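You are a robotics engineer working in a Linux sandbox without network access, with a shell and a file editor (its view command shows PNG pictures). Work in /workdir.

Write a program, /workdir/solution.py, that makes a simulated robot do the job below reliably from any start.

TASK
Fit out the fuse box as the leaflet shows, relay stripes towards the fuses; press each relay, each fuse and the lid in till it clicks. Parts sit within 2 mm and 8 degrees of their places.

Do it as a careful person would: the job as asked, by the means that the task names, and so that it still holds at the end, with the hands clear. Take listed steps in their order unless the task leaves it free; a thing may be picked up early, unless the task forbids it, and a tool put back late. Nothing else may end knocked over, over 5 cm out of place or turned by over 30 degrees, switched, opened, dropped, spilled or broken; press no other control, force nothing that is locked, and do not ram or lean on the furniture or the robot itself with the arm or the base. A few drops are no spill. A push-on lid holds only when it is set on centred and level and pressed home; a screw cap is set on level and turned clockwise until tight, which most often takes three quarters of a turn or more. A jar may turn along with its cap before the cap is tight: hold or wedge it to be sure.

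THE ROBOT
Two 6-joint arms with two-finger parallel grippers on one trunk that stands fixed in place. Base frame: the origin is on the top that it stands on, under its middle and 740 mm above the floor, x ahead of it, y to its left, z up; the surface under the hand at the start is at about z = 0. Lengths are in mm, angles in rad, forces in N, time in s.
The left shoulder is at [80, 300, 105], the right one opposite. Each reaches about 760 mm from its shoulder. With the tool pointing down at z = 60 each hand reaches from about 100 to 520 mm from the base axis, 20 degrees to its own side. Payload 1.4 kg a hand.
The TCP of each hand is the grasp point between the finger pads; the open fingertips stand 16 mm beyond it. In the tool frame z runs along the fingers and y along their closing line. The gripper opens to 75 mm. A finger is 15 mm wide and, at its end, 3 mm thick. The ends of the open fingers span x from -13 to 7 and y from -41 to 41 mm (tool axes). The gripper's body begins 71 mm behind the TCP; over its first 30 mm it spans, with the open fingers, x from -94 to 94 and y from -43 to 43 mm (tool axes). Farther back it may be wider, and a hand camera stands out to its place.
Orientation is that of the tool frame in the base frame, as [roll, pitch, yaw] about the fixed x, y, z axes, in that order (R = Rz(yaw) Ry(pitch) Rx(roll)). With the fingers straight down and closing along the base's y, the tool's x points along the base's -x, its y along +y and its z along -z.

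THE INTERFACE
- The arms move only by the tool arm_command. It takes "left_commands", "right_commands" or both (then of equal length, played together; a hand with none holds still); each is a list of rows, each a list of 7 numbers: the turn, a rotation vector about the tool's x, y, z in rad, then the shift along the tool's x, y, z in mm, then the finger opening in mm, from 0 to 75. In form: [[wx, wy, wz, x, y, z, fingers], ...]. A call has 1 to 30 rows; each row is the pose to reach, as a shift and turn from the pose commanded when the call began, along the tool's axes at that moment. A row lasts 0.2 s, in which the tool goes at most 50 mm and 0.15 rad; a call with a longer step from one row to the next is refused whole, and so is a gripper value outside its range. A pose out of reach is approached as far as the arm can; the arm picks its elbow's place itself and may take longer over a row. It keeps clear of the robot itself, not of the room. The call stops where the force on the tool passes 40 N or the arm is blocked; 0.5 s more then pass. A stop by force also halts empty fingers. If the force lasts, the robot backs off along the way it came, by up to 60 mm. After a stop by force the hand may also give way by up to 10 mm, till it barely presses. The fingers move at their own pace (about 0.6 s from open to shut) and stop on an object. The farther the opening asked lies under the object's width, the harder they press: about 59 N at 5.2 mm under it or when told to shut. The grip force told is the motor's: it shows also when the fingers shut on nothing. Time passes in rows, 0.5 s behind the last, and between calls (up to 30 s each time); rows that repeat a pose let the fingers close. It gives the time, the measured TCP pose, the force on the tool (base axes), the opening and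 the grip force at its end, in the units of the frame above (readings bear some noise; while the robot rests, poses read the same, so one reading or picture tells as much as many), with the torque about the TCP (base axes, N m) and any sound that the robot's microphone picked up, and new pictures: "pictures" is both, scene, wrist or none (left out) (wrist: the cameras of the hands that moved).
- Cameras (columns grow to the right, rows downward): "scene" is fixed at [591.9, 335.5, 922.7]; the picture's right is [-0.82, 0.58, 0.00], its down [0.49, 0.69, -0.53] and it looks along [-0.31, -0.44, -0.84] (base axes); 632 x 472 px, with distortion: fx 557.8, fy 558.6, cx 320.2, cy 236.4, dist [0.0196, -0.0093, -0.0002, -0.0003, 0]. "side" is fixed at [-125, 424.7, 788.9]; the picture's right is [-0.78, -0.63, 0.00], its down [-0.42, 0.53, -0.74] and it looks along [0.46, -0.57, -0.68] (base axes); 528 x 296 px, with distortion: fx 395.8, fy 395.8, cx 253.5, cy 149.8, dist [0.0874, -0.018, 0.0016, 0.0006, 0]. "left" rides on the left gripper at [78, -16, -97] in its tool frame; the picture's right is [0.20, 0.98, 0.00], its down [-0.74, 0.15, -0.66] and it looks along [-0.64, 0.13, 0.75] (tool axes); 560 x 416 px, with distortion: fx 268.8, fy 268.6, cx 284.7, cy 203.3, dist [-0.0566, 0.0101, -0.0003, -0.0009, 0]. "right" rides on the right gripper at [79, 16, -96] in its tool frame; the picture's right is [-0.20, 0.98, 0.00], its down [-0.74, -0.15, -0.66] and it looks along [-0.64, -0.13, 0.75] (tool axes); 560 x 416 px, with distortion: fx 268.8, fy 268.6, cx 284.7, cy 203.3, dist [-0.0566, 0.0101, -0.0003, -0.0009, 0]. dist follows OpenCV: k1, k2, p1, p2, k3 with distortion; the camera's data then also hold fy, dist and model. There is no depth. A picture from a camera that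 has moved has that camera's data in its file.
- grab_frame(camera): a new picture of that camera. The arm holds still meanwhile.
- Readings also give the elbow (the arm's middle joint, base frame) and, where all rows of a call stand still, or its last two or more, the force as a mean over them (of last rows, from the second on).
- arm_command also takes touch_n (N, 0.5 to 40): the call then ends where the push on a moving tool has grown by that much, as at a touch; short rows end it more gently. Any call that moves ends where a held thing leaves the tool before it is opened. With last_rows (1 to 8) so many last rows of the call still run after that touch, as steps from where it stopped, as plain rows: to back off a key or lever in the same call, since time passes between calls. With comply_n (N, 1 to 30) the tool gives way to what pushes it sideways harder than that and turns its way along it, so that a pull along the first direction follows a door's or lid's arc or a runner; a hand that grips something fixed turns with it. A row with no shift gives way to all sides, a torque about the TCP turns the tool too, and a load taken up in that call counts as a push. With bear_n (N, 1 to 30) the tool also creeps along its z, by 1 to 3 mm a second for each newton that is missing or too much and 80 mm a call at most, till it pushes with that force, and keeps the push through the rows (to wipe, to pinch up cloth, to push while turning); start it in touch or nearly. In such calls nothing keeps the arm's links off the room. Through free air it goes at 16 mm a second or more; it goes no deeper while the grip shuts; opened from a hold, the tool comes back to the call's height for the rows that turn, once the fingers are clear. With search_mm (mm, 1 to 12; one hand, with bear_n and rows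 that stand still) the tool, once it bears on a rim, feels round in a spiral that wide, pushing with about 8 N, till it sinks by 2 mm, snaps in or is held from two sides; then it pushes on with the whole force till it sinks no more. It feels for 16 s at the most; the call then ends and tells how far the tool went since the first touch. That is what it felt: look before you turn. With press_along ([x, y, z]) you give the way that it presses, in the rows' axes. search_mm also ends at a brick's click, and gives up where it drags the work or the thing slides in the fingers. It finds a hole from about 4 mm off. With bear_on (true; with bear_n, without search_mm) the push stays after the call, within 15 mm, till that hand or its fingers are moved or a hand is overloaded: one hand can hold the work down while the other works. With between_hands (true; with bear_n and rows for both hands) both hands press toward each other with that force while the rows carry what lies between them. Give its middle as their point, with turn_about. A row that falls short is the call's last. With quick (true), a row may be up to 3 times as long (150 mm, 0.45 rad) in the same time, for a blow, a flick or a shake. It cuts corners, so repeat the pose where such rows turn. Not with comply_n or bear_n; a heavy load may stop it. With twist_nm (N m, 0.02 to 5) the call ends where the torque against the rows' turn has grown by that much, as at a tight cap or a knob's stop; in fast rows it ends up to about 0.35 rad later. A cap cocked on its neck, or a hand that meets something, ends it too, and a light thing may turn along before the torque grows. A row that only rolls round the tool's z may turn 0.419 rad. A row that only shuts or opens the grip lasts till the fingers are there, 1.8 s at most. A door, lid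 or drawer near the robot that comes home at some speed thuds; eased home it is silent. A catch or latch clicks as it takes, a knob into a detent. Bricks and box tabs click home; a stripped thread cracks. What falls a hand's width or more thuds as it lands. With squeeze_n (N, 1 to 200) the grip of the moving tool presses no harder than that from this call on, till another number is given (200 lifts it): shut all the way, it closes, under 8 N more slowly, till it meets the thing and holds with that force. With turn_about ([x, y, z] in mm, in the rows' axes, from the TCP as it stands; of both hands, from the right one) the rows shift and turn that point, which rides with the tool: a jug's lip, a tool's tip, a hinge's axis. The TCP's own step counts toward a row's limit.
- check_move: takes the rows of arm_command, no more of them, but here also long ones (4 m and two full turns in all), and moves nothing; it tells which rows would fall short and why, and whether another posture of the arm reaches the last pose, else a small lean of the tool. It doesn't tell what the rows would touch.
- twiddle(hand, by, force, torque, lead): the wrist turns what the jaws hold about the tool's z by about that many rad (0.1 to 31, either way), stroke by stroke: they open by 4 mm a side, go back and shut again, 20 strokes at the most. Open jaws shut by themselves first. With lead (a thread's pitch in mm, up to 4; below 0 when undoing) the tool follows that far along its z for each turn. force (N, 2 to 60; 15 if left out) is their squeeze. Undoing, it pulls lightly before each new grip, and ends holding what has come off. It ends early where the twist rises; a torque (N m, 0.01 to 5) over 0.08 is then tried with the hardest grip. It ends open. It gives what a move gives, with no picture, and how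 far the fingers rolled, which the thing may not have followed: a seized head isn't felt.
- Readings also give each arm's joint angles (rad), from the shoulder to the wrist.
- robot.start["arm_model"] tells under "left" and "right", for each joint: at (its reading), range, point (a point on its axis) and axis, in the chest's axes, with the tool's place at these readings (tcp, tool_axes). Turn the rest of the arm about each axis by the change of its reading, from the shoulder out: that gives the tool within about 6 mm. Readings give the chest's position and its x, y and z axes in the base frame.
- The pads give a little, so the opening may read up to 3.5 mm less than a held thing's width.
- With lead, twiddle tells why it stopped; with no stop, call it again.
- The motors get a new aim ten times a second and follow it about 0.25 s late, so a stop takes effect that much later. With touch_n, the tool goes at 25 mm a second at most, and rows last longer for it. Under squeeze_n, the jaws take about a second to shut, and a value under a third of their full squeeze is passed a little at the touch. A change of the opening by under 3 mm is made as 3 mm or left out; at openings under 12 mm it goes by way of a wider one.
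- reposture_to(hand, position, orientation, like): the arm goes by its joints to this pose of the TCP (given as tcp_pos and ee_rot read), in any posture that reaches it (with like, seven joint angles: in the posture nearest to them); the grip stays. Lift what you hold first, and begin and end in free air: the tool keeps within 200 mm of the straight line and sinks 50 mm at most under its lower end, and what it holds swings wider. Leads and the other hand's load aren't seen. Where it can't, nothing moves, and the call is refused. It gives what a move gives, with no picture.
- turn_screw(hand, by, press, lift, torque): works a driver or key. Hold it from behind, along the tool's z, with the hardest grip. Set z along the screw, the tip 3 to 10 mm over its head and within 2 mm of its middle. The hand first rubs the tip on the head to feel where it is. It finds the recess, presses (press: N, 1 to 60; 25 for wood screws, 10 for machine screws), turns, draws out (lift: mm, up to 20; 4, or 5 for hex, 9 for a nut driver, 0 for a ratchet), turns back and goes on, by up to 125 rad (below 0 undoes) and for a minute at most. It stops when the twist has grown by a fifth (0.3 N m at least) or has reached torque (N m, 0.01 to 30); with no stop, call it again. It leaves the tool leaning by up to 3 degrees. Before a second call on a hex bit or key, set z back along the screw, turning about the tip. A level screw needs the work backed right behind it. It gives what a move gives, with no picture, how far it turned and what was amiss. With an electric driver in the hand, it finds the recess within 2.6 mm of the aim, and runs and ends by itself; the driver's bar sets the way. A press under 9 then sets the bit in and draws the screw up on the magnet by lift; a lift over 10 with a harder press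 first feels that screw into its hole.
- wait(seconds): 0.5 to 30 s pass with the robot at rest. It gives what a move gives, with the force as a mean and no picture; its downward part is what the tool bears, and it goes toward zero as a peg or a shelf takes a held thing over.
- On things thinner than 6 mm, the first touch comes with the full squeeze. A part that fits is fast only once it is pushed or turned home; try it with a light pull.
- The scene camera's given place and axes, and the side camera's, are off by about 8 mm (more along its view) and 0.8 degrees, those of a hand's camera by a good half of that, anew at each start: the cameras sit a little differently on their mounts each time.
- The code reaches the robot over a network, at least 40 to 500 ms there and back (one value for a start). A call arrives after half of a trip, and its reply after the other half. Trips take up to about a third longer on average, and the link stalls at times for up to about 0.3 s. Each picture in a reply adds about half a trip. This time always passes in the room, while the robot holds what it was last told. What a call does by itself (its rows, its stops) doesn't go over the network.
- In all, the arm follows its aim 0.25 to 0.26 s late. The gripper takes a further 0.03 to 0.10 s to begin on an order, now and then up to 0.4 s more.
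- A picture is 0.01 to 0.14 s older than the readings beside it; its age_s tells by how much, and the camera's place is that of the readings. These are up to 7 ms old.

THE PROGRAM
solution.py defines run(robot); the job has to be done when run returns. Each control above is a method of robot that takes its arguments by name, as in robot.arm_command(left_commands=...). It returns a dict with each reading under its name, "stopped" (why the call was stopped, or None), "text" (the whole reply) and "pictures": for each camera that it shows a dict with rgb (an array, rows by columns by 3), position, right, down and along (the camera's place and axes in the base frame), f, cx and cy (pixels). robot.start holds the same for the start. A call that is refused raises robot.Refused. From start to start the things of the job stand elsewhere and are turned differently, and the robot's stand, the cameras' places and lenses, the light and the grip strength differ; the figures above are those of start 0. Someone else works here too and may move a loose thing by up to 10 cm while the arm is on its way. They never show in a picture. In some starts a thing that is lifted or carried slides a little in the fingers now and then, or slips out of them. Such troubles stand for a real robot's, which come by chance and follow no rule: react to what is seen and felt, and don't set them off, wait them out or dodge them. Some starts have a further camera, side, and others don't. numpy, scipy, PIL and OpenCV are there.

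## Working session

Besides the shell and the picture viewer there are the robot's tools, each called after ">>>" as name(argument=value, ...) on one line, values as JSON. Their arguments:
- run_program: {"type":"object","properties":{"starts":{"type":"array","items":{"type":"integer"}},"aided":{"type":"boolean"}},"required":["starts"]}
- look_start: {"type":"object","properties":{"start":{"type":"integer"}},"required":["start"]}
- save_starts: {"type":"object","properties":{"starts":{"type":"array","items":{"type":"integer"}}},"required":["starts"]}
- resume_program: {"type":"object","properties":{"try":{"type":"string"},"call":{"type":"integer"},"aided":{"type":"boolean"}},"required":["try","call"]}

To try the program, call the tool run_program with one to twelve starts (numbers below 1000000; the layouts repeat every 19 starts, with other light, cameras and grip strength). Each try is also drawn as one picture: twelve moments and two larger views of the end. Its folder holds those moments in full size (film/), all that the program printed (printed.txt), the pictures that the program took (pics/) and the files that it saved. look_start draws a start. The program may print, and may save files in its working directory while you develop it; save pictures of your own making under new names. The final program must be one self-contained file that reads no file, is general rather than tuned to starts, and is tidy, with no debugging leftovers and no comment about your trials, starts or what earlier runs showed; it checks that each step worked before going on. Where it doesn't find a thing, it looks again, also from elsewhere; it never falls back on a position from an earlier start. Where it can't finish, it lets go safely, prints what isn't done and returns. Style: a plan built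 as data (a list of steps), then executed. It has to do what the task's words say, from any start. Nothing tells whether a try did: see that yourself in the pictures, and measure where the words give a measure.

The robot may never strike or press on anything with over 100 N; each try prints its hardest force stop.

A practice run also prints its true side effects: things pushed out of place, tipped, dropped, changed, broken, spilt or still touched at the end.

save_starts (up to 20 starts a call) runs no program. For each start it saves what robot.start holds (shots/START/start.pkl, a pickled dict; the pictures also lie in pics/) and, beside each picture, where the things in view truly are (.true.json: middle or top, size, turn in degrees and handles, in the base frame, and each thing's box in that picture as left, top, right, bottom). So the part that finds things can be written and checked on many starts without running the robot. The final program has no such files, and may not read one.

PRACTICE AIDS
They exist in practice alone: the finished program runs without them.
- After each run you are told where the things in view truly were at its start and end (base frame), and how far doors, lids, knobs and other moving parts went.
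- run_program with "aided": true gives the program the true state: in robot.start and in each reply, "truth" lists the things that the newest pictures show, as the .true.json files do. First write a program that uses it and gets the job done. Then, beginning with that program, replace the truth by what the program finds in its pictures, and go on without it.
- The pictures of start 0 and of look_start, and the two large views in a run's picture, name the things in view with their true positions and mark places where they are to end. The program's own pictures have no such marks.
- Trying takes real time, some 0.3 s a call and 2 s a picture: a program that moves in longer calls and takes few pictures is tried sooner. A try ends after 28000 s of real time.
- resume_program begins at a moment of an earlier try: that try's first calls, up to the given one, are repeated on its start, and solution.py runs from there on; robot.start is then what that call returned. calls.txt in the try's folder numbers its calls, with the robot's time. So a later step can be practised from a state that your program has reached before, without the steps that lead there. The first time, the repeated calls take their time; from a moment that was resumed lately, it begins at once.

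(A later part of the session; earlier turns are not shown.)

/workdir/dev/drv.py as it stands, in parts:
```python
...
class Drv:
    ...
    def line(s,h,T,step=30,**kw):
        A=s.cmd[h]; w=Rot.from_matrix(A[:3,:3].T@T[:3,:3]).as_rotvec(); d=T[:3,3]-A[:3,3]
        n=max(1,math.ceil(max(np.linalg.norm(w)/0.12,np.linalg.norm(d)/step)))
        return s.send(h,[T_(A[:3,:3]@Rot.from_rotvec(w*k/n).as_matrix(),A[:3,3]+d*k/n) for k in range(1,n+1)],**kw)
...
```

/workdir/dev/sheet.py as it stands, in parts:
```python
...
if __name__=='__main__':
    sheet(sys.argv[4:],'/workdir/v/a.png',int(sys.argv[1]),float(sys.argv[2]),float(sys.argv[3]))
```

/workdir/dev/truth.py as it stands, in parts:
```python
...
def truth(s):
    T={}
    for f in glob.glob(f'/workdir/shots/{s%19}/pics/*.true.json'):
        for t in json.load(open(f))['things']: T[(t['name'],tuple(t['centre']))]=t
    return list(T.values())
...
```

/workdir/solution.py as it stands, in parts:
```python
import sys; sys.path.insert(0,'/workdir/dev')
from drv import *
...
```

```bash
cd /workdir; cat dev/drv.py dev/cam.py dev/boxv.py dev/fing.py
```

```text
import numpy as np, math, pickle
from kin import *
class Drv:
    def __init__(s,robot):
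        s.robot=robot; s.r=robot.start; s.cmd={h:reading(s.r,h) for h in SG}; s.open={h:75. for h in SG}; s.log=[]
    def rep(s,h,T):
        s.r=s.robot.reposture_to(hand=h,position=T[:3,3].tolist(),orientation=Rot.from_matrix(T[:3,:3]).as_euler('xyz').tolist()); s.cmd[h]=T.copy()
    def send(s,h,Ts,ops=None,**kw):
        for k in range(0,len(Ts),30):
            rows=[]
            for i,T in enumerate(Ts[k:k+30]):
                D=inv(s.cmd[h])@T
                rows.append([*Rot.from_matrix(D[:3,:3]).as_rotvec().tolist(),*D[:3,3].tolist(),float(s.open[h] if ops is None else ops[k+i])])
            s.r=s.robot.arm_command(**{h+'_commands':rows},**kw)
            s.cmd[h]=Ts[k:k+30][-1].copy()
            if s.r['stopped']: 
                print('STOP',s.r['stopped']); s.cmd[h]=reading(s.r,h); break
        return s.r
    def line(s,h,T,step=30,**kw):
        A=s.cmd[h]; w=Rot.from_matrix(A[:3,:3].T@T[:3,:3]).as_rotvec(); d=T[:3,3]-A[:3,3]
        n=max(1,math.ceil(max(np.linalg.norm(w)/0.12,np.linalg.norm(d)/step)))
        return s.send(h,[T_(A[:3,:3]@Rot.from_rotvec(w*k/n).as_matrix(),A[:3,3]+d*k/n) for k in range(1,n+1)],**kw)
    def go(s,h,T,**kw):
        a,b=ik(h,s.cmd[h]),ik(h,T)
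        if margin(h,T)<0: print('UNREACH',h,T[:3,3],b); return
        n=1
        while True:
            Ts=[fk(h,a+(b-a)*k/n) for k in range(n+1)]
            if all(np.linalg.norm(A[:3,3]-B[:3,3])<40 and Rot.from_matrix(A[:3,:3].T@B[:3,:3]).magnitude()<0.14 for A,B in zip(Ts,Ts[1:])): break
            n+=1
        return s.send(h,Ts[1:]+[Ts[-1]],**kw)
    def grip(s,h,o,n=1,**kw):
        s.open[h]=o; return s.send(h,[s.cmd[h]]*n,**kw)
    def pic(s,c,tag=''):
        r=s.robot.grab_frame(camera=c); s.log.append((tag,c,r,{h:s.cmd[h].copy() for h in SG},s.r)); return r
    def show(s,h,tag=''):
        T=reading(s.r,h); C=s.cmd[h]
        print(tag,h,'t',s.r['time'],'pos',T[:3,3].round(1),'err',(T[:3,3]-C[:3,3]).round(1),np.degrees(Rot.from_matrix(T[:3,:3]@C[:3,:3].T).as_rotvec()).round(1),'F',s.r[h+'_wrist_force'],'M',s.r[h+'_moment'],'op',s.r[h+'_opening'],s.r[h+'_finger_force'],{k:v for k,v in s.r.items() if not k.startswith(('left_','right_','chest','text','pictures','time','left j','right j','head')) and v is not None})
    def save(s): pickle.dump(s.log,open('log.pkl','wb'))
import numpy as np, cv2, pickle
from kin import *
class Cam:
    def __init__(s,p):
        s.rgb=p['rgb']; s.f=np.array([p['f'],p.get('fy',p['f'])]); s.c=np.array([p['cx'],p['cy']]); s.d=np.array(p.get('dist',[0]*5),float)
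        R=np.c_[p['right'],p['down'],p['along']]; U,_,V=np.linalg.svd(R); s.T=T_(U@V,p['position']); s.K=np.array([[s.f[0],0,s.c[0]],[0,s.f[1],s.c[1]],[0,0,1]])
    def pc(s,X):
        x=X[...,0]/X[...,2]; y=X[...,1]/X[...,2]; r=np.minimum(x*x+y*y,3); k1,k2,p1,p2,k3=s.d; g=1+r*(k1+r*(k2+r*k3))
        return np.stack([x*g+2*p1*x*y+p2*(r+2*x*x),y*g+p1*(r+2*y*y)+2*p2*x*y],-1)*s.f+s.c
    def proj(s,X,T=None):
        T=s.T if T is None else T
        return s.pc((np.asarray(X,float)-T[:3,3])@T[:3,:3])
    def rays(s,uv):
        n=cv2.undistortPoints(np.array(uv,float).reshape(-1,1,2),s.K,s.d).reshape(-1,2); return np.c_[n,np.ones(len(n))]
    def onz(s,uv,z,T=None):
        T=s.T if T is None else T
        d=s.rays(uv)@T[:3,:3].T; return T[:3,3]+d*((z-T[2,3])/d[:,2:])
def rect(c,T,x0,x1,y0,y1,z,k):
    x,y=np.meshgrid(np.arange(x0,x1,1/k),np.arange(y1,y0,-1/k)); uv=c.proj(np.stack([x,y,0*x+z],-1),T).astype(np.float32)
    return cv2.remap(c.rgb,uv[...,0],uv[...,1],cv2.INTER_CUBIC)
def cams(run):
    L=pickle.load(open(f'/workdir/runs/{run}/log.pkl','rb')); return L,[Cam(l[2]['pictures'][l[1]]) for l in L]
from cam import *
from scipy.optimize import least_squares
FX=(np.arange(8)-3.5)*31; RX=(np.arange(4)-1.5)*62
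G=dict(fy=-27.,ry=30.,fw=5.95,fl=16.3,rw=15.7)
def outline(G=G,step=2.5):
    P=[];D=[];I=[]
    for i,(cx,cy,a,b) in enumerate([(x,G['fy'],G['fw'],G['fl']) for x in FX]+[(x,G['ry'],G['rw'],G['rw']) for x in RX]):
        for s in (-1,1):
            for t in np.linspace(-1,1,12): P.append((cx+s*a,cy+t*(b-2.5),0)); D.append((0,1,0)); I.append(i)
            if s<0: continue
            for t in np.linspace(-1,1,12 if i>=8 else 4): P.append((cx+t*(a-2.5),cy+s*b,0)); D.append((1,0,0)); I.append(i)
    return np.array(P),np.array(D,float),np.array(I)
def template(k):
    im=np.zeros((int(112*8),int(256*8)),np.uint8)
    def p(x,y): return (int((x+128)*8),int((56-y)*8))
    for x in FX:
        cv2.rectangle(im,p(x-6,G['fy']-16),p(x+6,G['fy']+16),255,9); cv2.rectangle(im,p(x-5,G['fy']-18),p(x+5,G['fy']-24),130,-1)
    for x in RX:
        cv2.rectangle(im,p(x-16,G['ry']-16),p(x+16,G['ry']+16),255,9); cv2.rectangle(im,p(x-11,G['ry']-17.7),p(x+11,G['ry']-20),255,-1)
    return cv2.resize(im,None,fx=k/8,fy=k/8,interpolation=cv2.INTER_AREA).astype(np.float32)/255
def bp(im,a=1.0,b=3.): return cv2.GaussianBlur(im,(0,0),a)-cv2.GaussianBlur(im,(0,0),b)
def acquire(c,Tc,da=9,dx=35):
    "Tc: camera in box-top frame (guess)"
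    g=np.log(c.rgb.astype(np.float32).min(2)+25); t=bp(template(1)); best=(-1,)
    c2=type('c',(),{})(); 
    for a in np.radians(np.arange(-da,da+.1,1.5)):
      for dz in (-10,0,10):
        T=T_(Rz(a),[0,0,dz])@Tc
        x,y=np.meshgrid(np.arange(-128-dx,128+dx)+.5,np.arange(56+dx,-56-dx,-1)-.5); uv=c.proj(np.stack([x,y,0*x],-1),T).astype(np.float32)
        r=np.clip(bp(cv2.remap(g,uv[...,0],uv[...,1],cv2.INTER_LINEAR,borderMode=cv2.BORDER_REPLICATE)),-.1,.15)
        m=cv2.matchTemplate(r,t,cv2.TM_CCORR); _,v,_,l=cv2.minMaxLoc(m)
        if v>best[0]: best=(v,T_(np.eye(3),[dx-l[0],l[1]-dx,0])@T)
    return best[1]
def dT(x): return T_(Rot.from_rotvec(x[:3]).as_matrix(),x[3:6])
def ridges(c,g,T,P,D,w):
    u=c.proj(P,T); t=c.proj(P+D*0.5,T)-u; t/=np.linalg.norm(t,axis=1)[:,None]; n=np.c_[-t[:,1],t[:,0]]
    s=np.arange(-w-2,w+2.01,0.25)
    uv=(u[:,None]+n[:,None]*s[None,:,None]).astype(np.float32)
    pr=sum(cv2.remap(g,(uv[...,0]+k*t[:,:1]).astype(np.float32),(uv[...,1]+k*t[:,1:]).astype(np.float32),cv2.INTER_CUBIC) for k in (-1,0,1))/3
    r=pr[:,8:-8]-np.maximum(pr[:,:-16],pr[:,16:]); r2=pr[:,8:-8]-(pr[:,:-16]+pr[:,16:])/2
    k=np.clip(r.argmax(1),2,r.shape[1]-3); i=np.arange(len(k))
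    a,b,cc=r2[i,k-2],r2[i,k],r2[i,k+2]
    off=s[8:-8][k]+np.clip(0.25*(a-cc)/np.minimum(a-2*b+cc,-1e-6),-.5,.5)
    ok=(r[i,k]>12)&(u[:,0]>4)&(u[:,1]>4)&(u[:,0]<g.shape[1]-4)&(u[:,1]<g.shape[0]-4)
    return u+n*off[:,None],n,ok
def track(c,T,ws=(5,3,1.5,1.5)):
    g=cv2.GaussianBlur(c.rgb.astype(np.float32).mean(2),(0,0),0.6); P,D,I=outline()
    for w in ws:
        m,n,ok=ridges(c,g,T,P,D,w)
        if ok.sum()<30: return T,0,9,None
        f=lambda x:((c.proj(P[ok],T@dT(x))-m[ok])*n[ok]).sum(1)
        r=least_squares(f,np.zeros(6),loss='cauchy',f_scale=w/5,x_scale=[.01]*3+[1]*3); T=T@dT(r.x)
    good=np.abs(r.fun)<.6; ok[ok]=good
    return T,good.sum(),r.fun[good].std(),(m,n,ok)
from boxv import *
FP=dict(tb=2.8,xc=-6.,x1=-20.2,x2=-37.,g1=.1,g2=1.4,t1=7.63,t2=16.55,ze=-10.8)
XA,ZA=5.,16.
def finger_pts(p,op):
    A=(XA,0,ZA);B=(XA,p['tb'],ZA);C=(p['xc'],0,ZA);D1=(p['x1'],p['g1'],0);D2=(p['x2'],p['g2'],-18);E=(XA,p['t1'],p['ze']);F=(XA,p['t2'],-32)
    P=[];Dd=[]
    for s in (-1,1):
        for a,b,ts in ((A,B,(.35,.45,.55,.65)),(C,A,(.3,.5,.7)),(D1,C,np.linspace(.05,.85,6)),(D2,D1,np.linspace(.05,.95,6)),(B,E,np.linspace(.12,.85,8)),(E,F,np.linspace(.15,1,8))):
            a=(np.array(a)+[0,op/2,0])*[1,s,1]; b=(np.array(b)+[0,op/2,0])*[1,s,1]
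            for t in ts: P.append(a+(b-a)*t); Dd.append(s*(b-a)/np.linalg.norm(b-a))
    return np.array(P),np.array(Dd)
def profiles(c,g,T,P,D,s):
    u=c.proj(P,T); t=c.proj(P+D*0.3,T)-u; t/=np.linalg.norm(t,axis=1)[:,None]; n=np.c_[t[:,1],-t[:,0]]
    uv=(u[:,None]+n[:,None]*s[None,:,None])
    return u,n,cv2.remap(g,uv[...,0].astype(np.float32),uv[...,1].astype(np.float32),cv2.INTER_CUBIC)
def steps(c,g,T,P,D,w):
    s=np.arange(-w-1.5,w+1.51,.25); u,n,pr=profiles(c,g,T,P,D,s)
    r=pr[:,8:]-pr[:,:-8]; k=np.clip(r.argmax(1),2,r.shape[1]-3); i=np.arange(len(k)); a,b,cc=r[i,k-2],r[i,k],r[i,k+2]
    off=s[4:-4][k]+np.clip(0.25*(a-cc)/np.minimum(a-2*b+cc,-1e-6),-.5,.5)
    return u+n*off[:,None],n,b>8
def fgray(c): 
    a=c.rgb.astype(np.float32); return cv2.GaussianBlur(a[...,0]*1.0+a[...,1]*.3-a[...,2]*.3,(0,0),.6)
def facq(c,T,op):
    P,D=finger_pts(FP,op); g=cv2.GaussianBlur(fgray(c),(0,0),1.2); gx=cv2.Sobel(g,-1,1,0)/8; gy=cv2.Sobel(g,-1,0,1)/8
    u,n,_=profiles(c,g,T,P,D,np.zeros(1))
    sh=np.stack(np.meshgrid(np.arange(-11,11.1,.75),np.arange(-11,11.1,.75),np.arange(-14,14.1,2)),-1).reshape(-1,3)
    X=((P-T[:3,3])@T[:3,:3])[None]-sh[:,None]; uv=c.pc(X).astype(np.float32)
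    v=cv2.remap(gx,uv[...,0],uv[...,1],1)*n[:,0]+cv2.remap(gy,uv[...,0],uv[...,1],1)*n[:,1]
    return T@T_(np.eye(3),sh[np.clip(v,0,8).sum(1).argmax()])
CAMN={'left':T_(Rot.from_rotvec(np.radians([-34.35,-27.97,74.71])).as_matrix(),[78.1,-16.2,-96.25]),'right':T_(Rot.from_rotvec(np.radians([-29.5,-36.25,96.8])).as_matrix(),[78.1,16.2,-96.25])}

def fit_fingers(c,h,op=75.):
    T=facq(c,CAMN[h],op); x=np.r_[0,0,0,(inv(CAMN[h])@T)[:3,3]]; g=fgray(c); P,D=finger_pts(FP,op)
    for w in (4,2,1.5):
        m,n,ok=steps(c,g,CAMN[h]@dT(x),P,D,w)
        r=least_squares(lambda x:np.r_[((c.proj(P,CAMN[h]@dT(x))-m)*n).sum(1)*ok,x/[.005,.005,.005,3,3,5]*.15],x,loss='soft_l1',f_scale=w/6,x_scale='jac'); x=r.x
    return CAMN[h]@dT(x)
```

```bash
cd /workdir; cat t2.py; cat dev/kin.py dev/truth.py; cat shots/3/pics/000_scene.true.json | head -c 5000
```

```text
import sys; sys.path.insert(0,'dev')
from boxv import *
np.set_printoptions(precision=2,suppress=True,linewidth=170)
out=pickle.load(open('v/cal.pkl','rb'))
def grav(h,q):
    s=SG[h]; T=fk(h,np.r_[0,q[1:]]); ps=q[1]+q[2]+q[3]; sa=math.sin(q[1]+q[2]-A2); z=T[:3,2]; x=T[:3,0]
    w=z[0]; t4=.09*math.sin(ps)+.07*w; t3=.5*sa+t4; t2=.8*math.sin(q[1])+t3
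    return np.array([0,t2,t3,t4,s*z[1]*math.cos(ps)*-1,s*T[2,1]])*[1,10,10,10,1,1]
grp=sorted({o[:2] for o in out}); Q=[ik(o[1],o[3]) for o in out]; TQ=[grav(o[1],q) for o,q in zip(out,Q)]
DQ=[np.tanh((q-p)/.02) for q,p in zip(Q,[Q[0]]+Q)]; LAG=[np.degrees(o[2]-q) for o,q in zip(out,Q)]
for mask in ([0,0,0,0],[1,0,0,0],[1,1,0,0],[1,1,1,0],[1,1,1,1]):
    def f(x):
        g=x[:24].reshape(4,6)*np.array(mask)[:,None]; a=x[24:72].reshape(4,12); b=x[72:80].reshape(2,4); r=[]
        for o,q,tq,dq,lg in zip(out,Q,TQ,DQ,LAG):
            k=grp.index(o[:2]); p=a[k]; bb=b[k//2]
            B=T_(Rz(-np.pi/2+np.radians(bb[2])*.3),[310+bb[0],(-40,-90)[k//2]+bb[1],50+bb[3]])
            T=fk(o[1],q+np.radians(p[:6]*2+g[0]*tq+g[1]*dq+g[2]*np.tanh(tq*10)+g[3]*lg))@dT(np.r_[np.radians(p[6:9])*.3,p[9:]])
            M=o[5].copy(); M[:3,3]*=1+x[80]*.01
            U=B@M@inv(o[4]); r.append(np.r_[np.degrees(Rot.from_matrix(T[:3,:3]@U[:3,:3].T).as_rotvec())*3,T[:3,3]-U[:3,3]])
        return np.r_[np.ravel(r),x*.3]
    r=least_squares(f,np.zeros(81),loss='soft_l1',max_nfev=10); R=r.fun[:-81].reshape(-1,6)/[3,3,3,1,1,1]
    print(mask,'rms',R.std(0),'scale',1+r.x[80]*.01); print(r.x[:24].reshape(4,6)[:sum(mask)])
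    if sum(mask)in(2,4): print(r.x[24:72].reshape(4,12)*([2]*6+[.3]*3+[1]*3)); print(r.x[72:80])
import numpy as np, math
from scipy.spatial.transform import Rotation as Rot
DOWN=np.diag([-1.,1,-1])
def Rx(a): c,s=math.cos(a),math.sin(a); return np.array([[1,0,0],[0,c,-s],[0,s,c]])
def Ry(a): c,s=math.cos(a),math.sin(a); return np.array([[c,0,s],[0,1,0],[-s,0,c]])
def Rz(a): c,s=math.cos(a),math.sin(a); return np.array([[c,-s,0],[s,c,0],[0,0,1]])
def T_(R,p):
    T=np.eye(4); T[:3,:3]=R; T[:3,3]=p; return T
def inv(T): return T_(T[:3,:3].T,-T[:3,:3].T@T[:3,3])
SG={'left':-1,'right':1}
LO=np.array([-2.583,-1.535,0.035,-1.535,0.035,-2.059]); HI=np.array([3.019,2.059,3.054,1.535,3.106,2.059])
L1,L2,A2,L3,L4,OFF=264.,252.24,0.2402,74.,166.3,44.
def fk(h,q):
    s=SG[h]; B=Rz(s*q[0]); 
    r=20+L1*math.sin(q[1])+L2*math.sin(q[1]+q[2]-A2); z=105+L1*math.cos(q[1])+L2*math.cos(q[1]+q[2]-A2)
    ps=q[1]+q[2]+q[3]; r+=L3*math.sin(ps); z+=L3*math.cos(ps)
    R=B@Ry(ps-math.pi)@Rx(-s*(q[4]-math.pi/2))@Rz(-s*q[5])@DOWN
    return T_(R,np.array([60,-300.*s,0])+B@[r,0,z]+R@[OFF,0,L4])
def ik(h,T):
    s=SG[h]; R=T[:3,:3]; W=T[:3,3]-R@[OFF,0,L4]-[60,-300.*s,105]
    a=math.atan2(W[1],W[0]); M=Rz(-a)@R@DOWN
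    # M=Ry(b)Rx(c)Rz(d)
    c=-math.asin(np.clip(M[1,2],-1,1)); b=math.atan2(M[0,2],M[2,2]); d=math.atan2(M[1,0],M[1,1])
    ps=b+math.pi
    r=math.hypot(W[0],W[1])-20-L3*math.sin(ps); z=W[2]-L3*math.cos(ps)
    k=(r*r+z*z-L1*L1-L2*L2)/(2*L1*L2)
    if abs(k)>1: return None
    e=math.acos(k); q2=math.atan2(r,z)-math.atan2(L2*math.sin(e),L1+L2*k)
    q3=e+A2
    return np.array([s*a,q2,q3,ps-q2-q3,math.pi/2-s*c,-s*d])
def margin(h,T):
    q=ik(h,T)
    if q is None: return -9
    return min((q-LO).min(),(HI-q).min(),q[2]-A2-0.25)
def ori(yaw,pitch,roll=0):
    "pitch>0: camera down (outward)"
    return Rz(math.radians(yaw))@Ry(math.radians(-pitch))@Rx(math.radians(roll))@DOWN
def reading(r,h): return T_(Rot.from_euler('xyz',r[h+'_ee_rot']).as_matrix(),r[h+'_tcp_pos'])
def joints(r,h): return np.delete(np.array(r[h+'_joint angles']),2)
import json,glob
def truth(s):
    T={}
    for f in glob.glob(f'/workdir/shots/{s%19}/pics/*.true.json'):
        for t in json.load(open(f))['things']: T[(t['name'],tuple(t['centre']))]=t
    return list(T.values())
def thing(s,n): return next((t for t in truth(s) if t['name']==n),None)
{"time_s": 0.0, "things": [{"name": "fuse box", "centre": [310.0, -40.0, 25.0], "size": [300.0, 136.0, 50.0], "yaw": -90.0, "tilt": 0, "foot_top_z": [0.0, 50.0], "box": [323, 148, 417, 265]}, {"name": "red fuse", "centre": [165.0, 37.0, 4.0], "size": [9.0, 29.0, 34.0], "yaw": 107.0, "tilt": 88, "foot_top_z": [-1.0, 9.0], "box": [385, 251, 402, 268]}, {"name": "yellow fuse", "centre": [272.0, 366.0, 4.0], "size": [9.0, 29.0, 34.0], "yaw": 89.0, "tilt": 88, "foot_top_z": [-1.0, 9.0], "box": [237, 338, 260, 359]}, {"name": "green fuse", "centre": [462.0, 20.0, 4.0], "size": [9.0, 29.0, 34.0], "yaw": 24.0, "tilt": 88, "foot_top_z": [-1.0, 9.0]}, {"name": "blue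 fuse", "centre": [170.0, 380.0, 4.0], "size": [9.0, 29.0, 34.0], "yaw": 174.0, "tilt": 88, "foot_top_z": [-1.0, 9.0], "box": [275, 372, 299, 395]}, {"name": "yellow fuse", "centre": [342.0, 396.0, 4.0], "size": [9.0, 29.0, 34.0], "yaw": 48.0, "tilt": 88, "foot_top_z": [-1.0, 9.0], "box": [201, 330, 220, 347]}, {"name": "orange fuse", "centre": [324.0, 262.0, 24.0], "size": [9.0, 29.0, 34.0], "yaw": 90.0, "tilt": 0, "foot_top_z": [7.0, 42.0], "box": [255, 280, 269, 296]}, {"name": "green fuse", "centre": [324.0, 217.0, 24.0], "size": [9.0, 29.0, 34.0], "yaw": 90.0, "tilt": 0, "foot_top_z": [7.0, 42.0], "box": [269, 265, 284, 281]}, {"name": "red fuse", "centre": [534.0, 325.0, 4.0], "size": [9.0, 29.0, 34.0], "yaw": -63.0, "tilt": 88, "foot_top_z": [-1.0, 9.0], "box": [154, 259, 173, 274]}, {"name": "grey relay", "centre": [387.0, 272.0, 28.0], "size": [28.0, 28.0, 37.0], "yaw": 90.0, "tilt": 0, "foot_top_z": [9.0, 46.0], "box": [224, 264, 244, 287]}, {"name": "white relay", "centre": [387.0, 208.0, 28.0], "size": [28.0, 28.0, 37.0], "yaw": 90.0, "tilt": 0, "foot_top_z": [9.0, 46.0], "box": [245, 244, 265, 266]}, {"name": "grey relay", "centre": [497.0, 203.0, 14.0], "size": [28.0, 28.0, 37.0], "yaw": 96.0, "tilt": 90, "foot_top_z": [0.0, 28.0], "box": [211, 231, 222, 243]}, {"name": "teal relay", "centre": [498.0, 104.0, 14.0], "size": [28.0, 28.0, 37.0], "yaw": 22.0, "tilt": 90, "foot_top_z": [0.0, 28.0], "box": [238, 200, 256, 215]}, {"name": "clear lid", "centre": [312.0, -367.0, 40.0], "size": [270.0, 120.0, 62.0], "yaw": 142.0, "tilt": 0, "foot_top_z": [9.0, 71.0], "box": [389, 73, 479, 165]}, {"name": "fuse and relay board", "centre": [354.0, 240.0, 10.0], "size": [190.0, 245.0, 20.0], "yaw": -90.0, "tilt": 0, "foot_top_z": [0.0, 20.0], "box": [180, 219, 315, 347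]}, {"name": "lid board", "centre": [348.0, -324.0, 5.0], "size": [150.0, 290.0, 9.0], "yaw": -90.0, "tilt": 0, "foot_top_z": [0.0, 9.0], "box": [342, 93, 476, 173]}]}
```

View /workdir/start0/pics/000_scene.png

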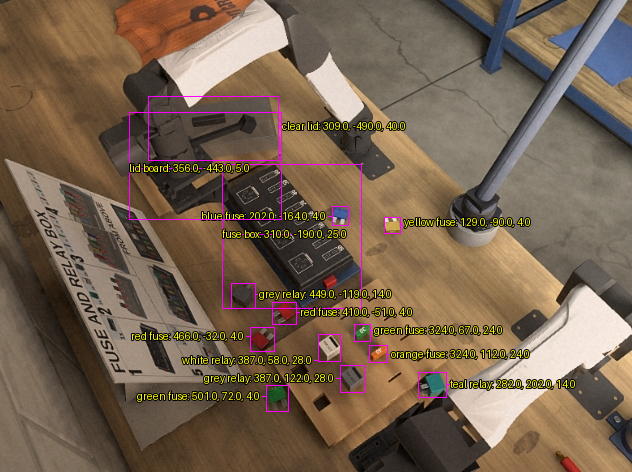

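```bash
cd /workdir; cat > dev/lay.py <<'E'
import sys; sys.path.insert(0,'/workdir/dev')
from truth import *
import numpy as np, cv2
COL=dict(red=(0,0,220),yellow=(0,220,220),green=(0,160,0),blue=(220,60,0),orange=(0,130,255),grey=(120,120,120),white=(255,255,255),teal=(160,160,0))
k=.3
def P(x,y): return (int((520-y)*k),int((760-x)*k))
ims=[]
for s in range(19):
    im=np.full((int(860*k),int(1220*k),3),(170,200,220),np.uint8)
    T=sorted(truth(s),key=lambda t:-t['size'][0]*t['size'][1])
    for t in T:
        c=np.array(t['centre'][:2]); a=np.radians(t['yaw']); R=np.array([[np.cos(a),-np.sin(a)],[np.sin(a),np.cos(a)]]); sz=np.array(t['size'][:2])
        if t['tilt']>45: sz=np.array([t['size'][2],t['size'][1]])
        pts=np.array([P(*(c+R@(sz/2*e))) for e in ((1,1),(1,-1),(-1,-1),(-1,1))])
        col=COL.get(t['name'].split()[0])
        if col: cv2.fillPoly(im,[pts],col)
        else: cv2.polylines(im,[pts],True,(0,0,0),1)
        if t['name']=='fuse box':
            cv2.circle(im,P(*(c+R@[-140,0])),3,(0,0,255),-1); cv2.line(im,P(*(c+R@[-100,30])),P(*(c+R@[100,30])),(90,90,90),3)
    for y in (300,-300): cv2.circle(im,P(60,y),int(50*k),(0,0,0),1)
    cv2.circle(im,P(0,0),int(45*k),(0,0,0),1)
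    cv2.putText(im,str(s),(5,20),0,.7,(0,0,0),2); cv2.rectangle(im,(0,0),(im.shape[1]-1,im.shape[0]-1),(0,0,0))
    ims.append(im)
ims.append(ims[0]*0)
cv2.imwrite('/workdir/v/a.png',np.vstack([np.hstack(ims[i:i+4]) for i in range(0,20,4)]))
E
python3 dev/lay.py
```

```text
(no output)
```

View /workdir/v/a.png

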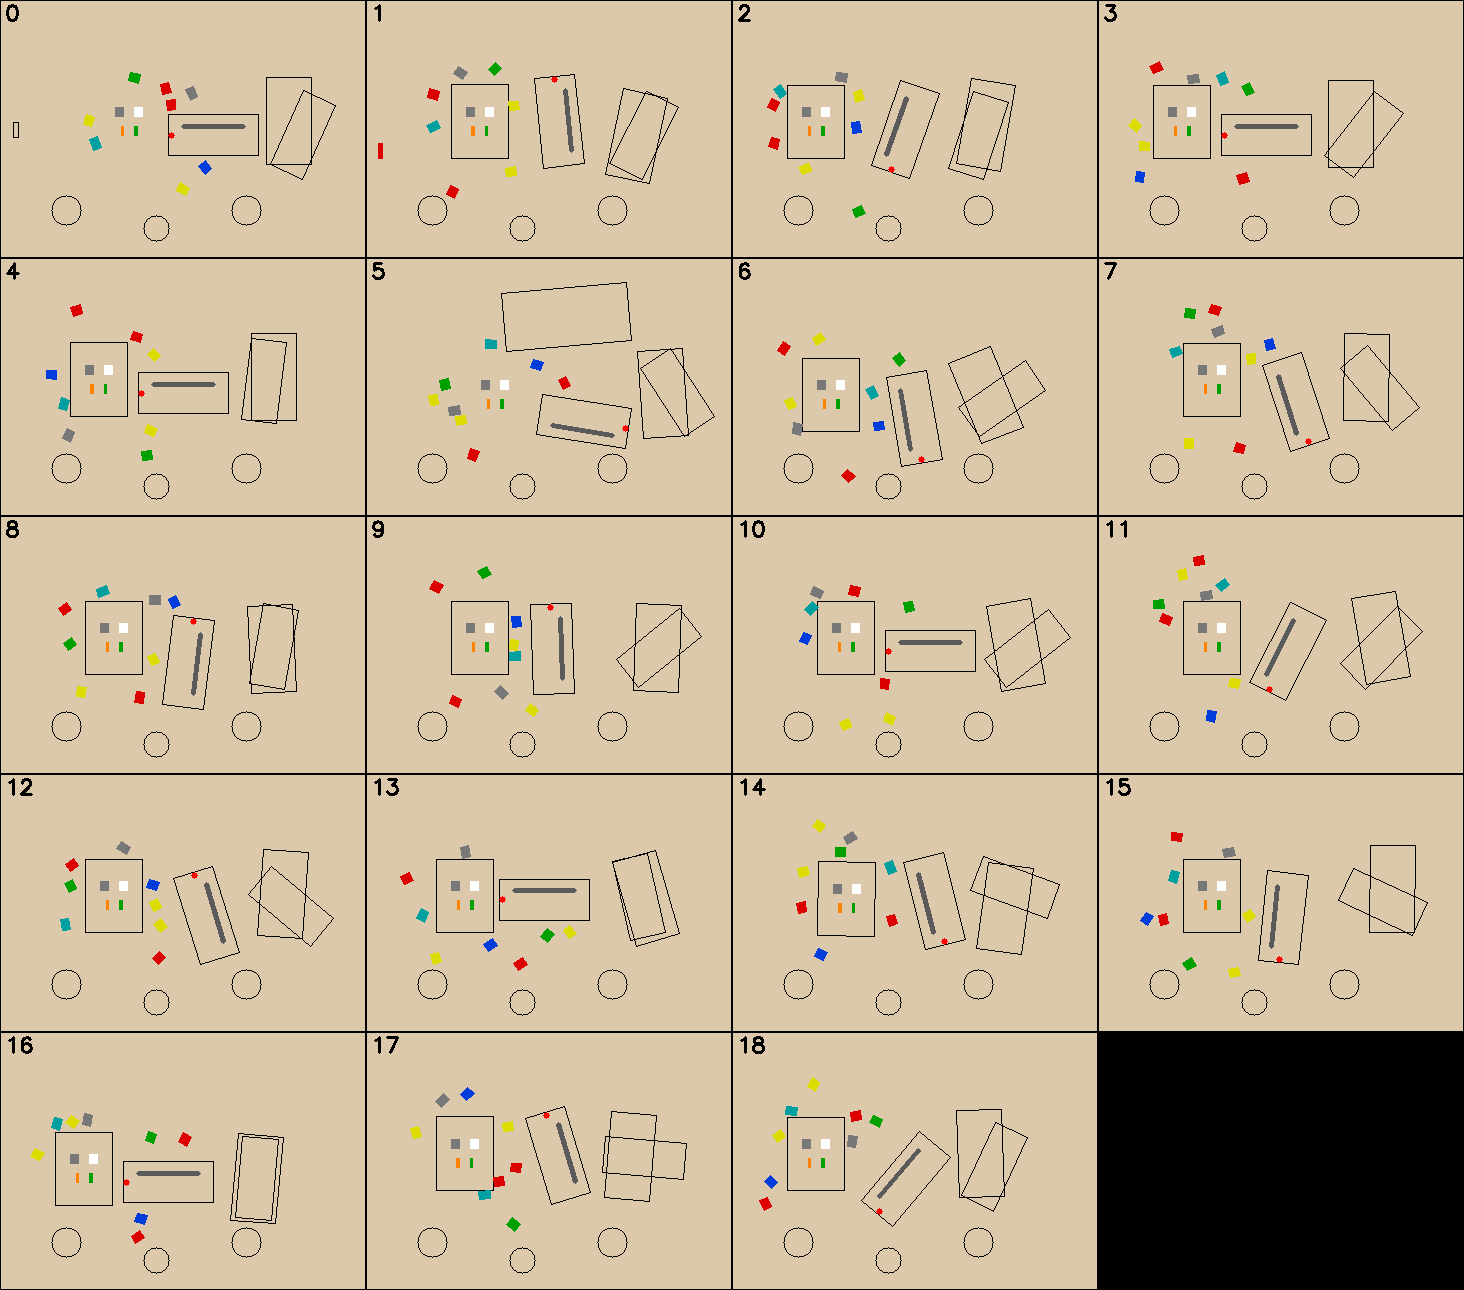

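```bash
cd /workdir; ls runs/004_start0/pics/*.png | head -50 | xargs -n1 basename | tr '\n' ' '; echo; ls runs/008_start3/pics/*.png | xargs -n1 basename| tr '\n' ' '; cat dev/sheet.py; python3 dev/sheet.py 3 1 1 $(ls runs/004_start0/pics/*left.png | tail -9)
```

```text
000_left.png 000_right.png 000_scene.png 000_side.png 004_right.png 005_right.png 008_right.png 010_right.png 013_right.png 015_right.png 017_right.png 019_right.png 021_right.png 025_left.png 027_left.png 030_left.png 033_left.png 036_left.png 041_left.png 044_left.png 045_right.png 047_right.png 048_left.png 051_left.png 052_right.png 
000_left.png 000_right.png 000_scene.png 000_side.png 006_left.png 008_left.png 010_left.png 013_left.png 015_left.png 017_right.png 020_right.png 022_right.png 024_right.png 027_right.png import sys,cv2,glob,numpy as np
def sheet(files,out,cols=2,scale=1.6,gamma=1.0):
    ims=[]
    for f in files:
        im=cv2.imread(f) if isinstance(f,str) else f
        im=cv2.resize((255*(im/255.)**gamma).astype(np.uint8),None,fx=scale,fy=scale,interpolation=cv2.INTER_CUBIC)
        if isinstance(f,str): cv2.putText(im,f.split('/')[-1],(5,18),0,0.6,(0,255,255),2)
        ims.append(im)
    H=max(i.shape[0] for i in ims); W=max(i.shape[1] for i in ims)
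    ims=[cv2.copyMakeBorder(i,0,H-i.shape[0],0,W-i.shape[1],0) for i in ims]
    while len(ims)%cols: ims.append(np.zeros_like(ims[0]))
    cv2.imwrite(out,np.vstack([np.hstack(ims[i:i+cols]) for i in range(0,len(ims),cols)]))
if __name__=='__main__':
    sheet(sys.argv[4:],'/workdir/v/a.png',int(sys.argv[1]),float(sys.argv[2]),float(sys.argv[3]))
```

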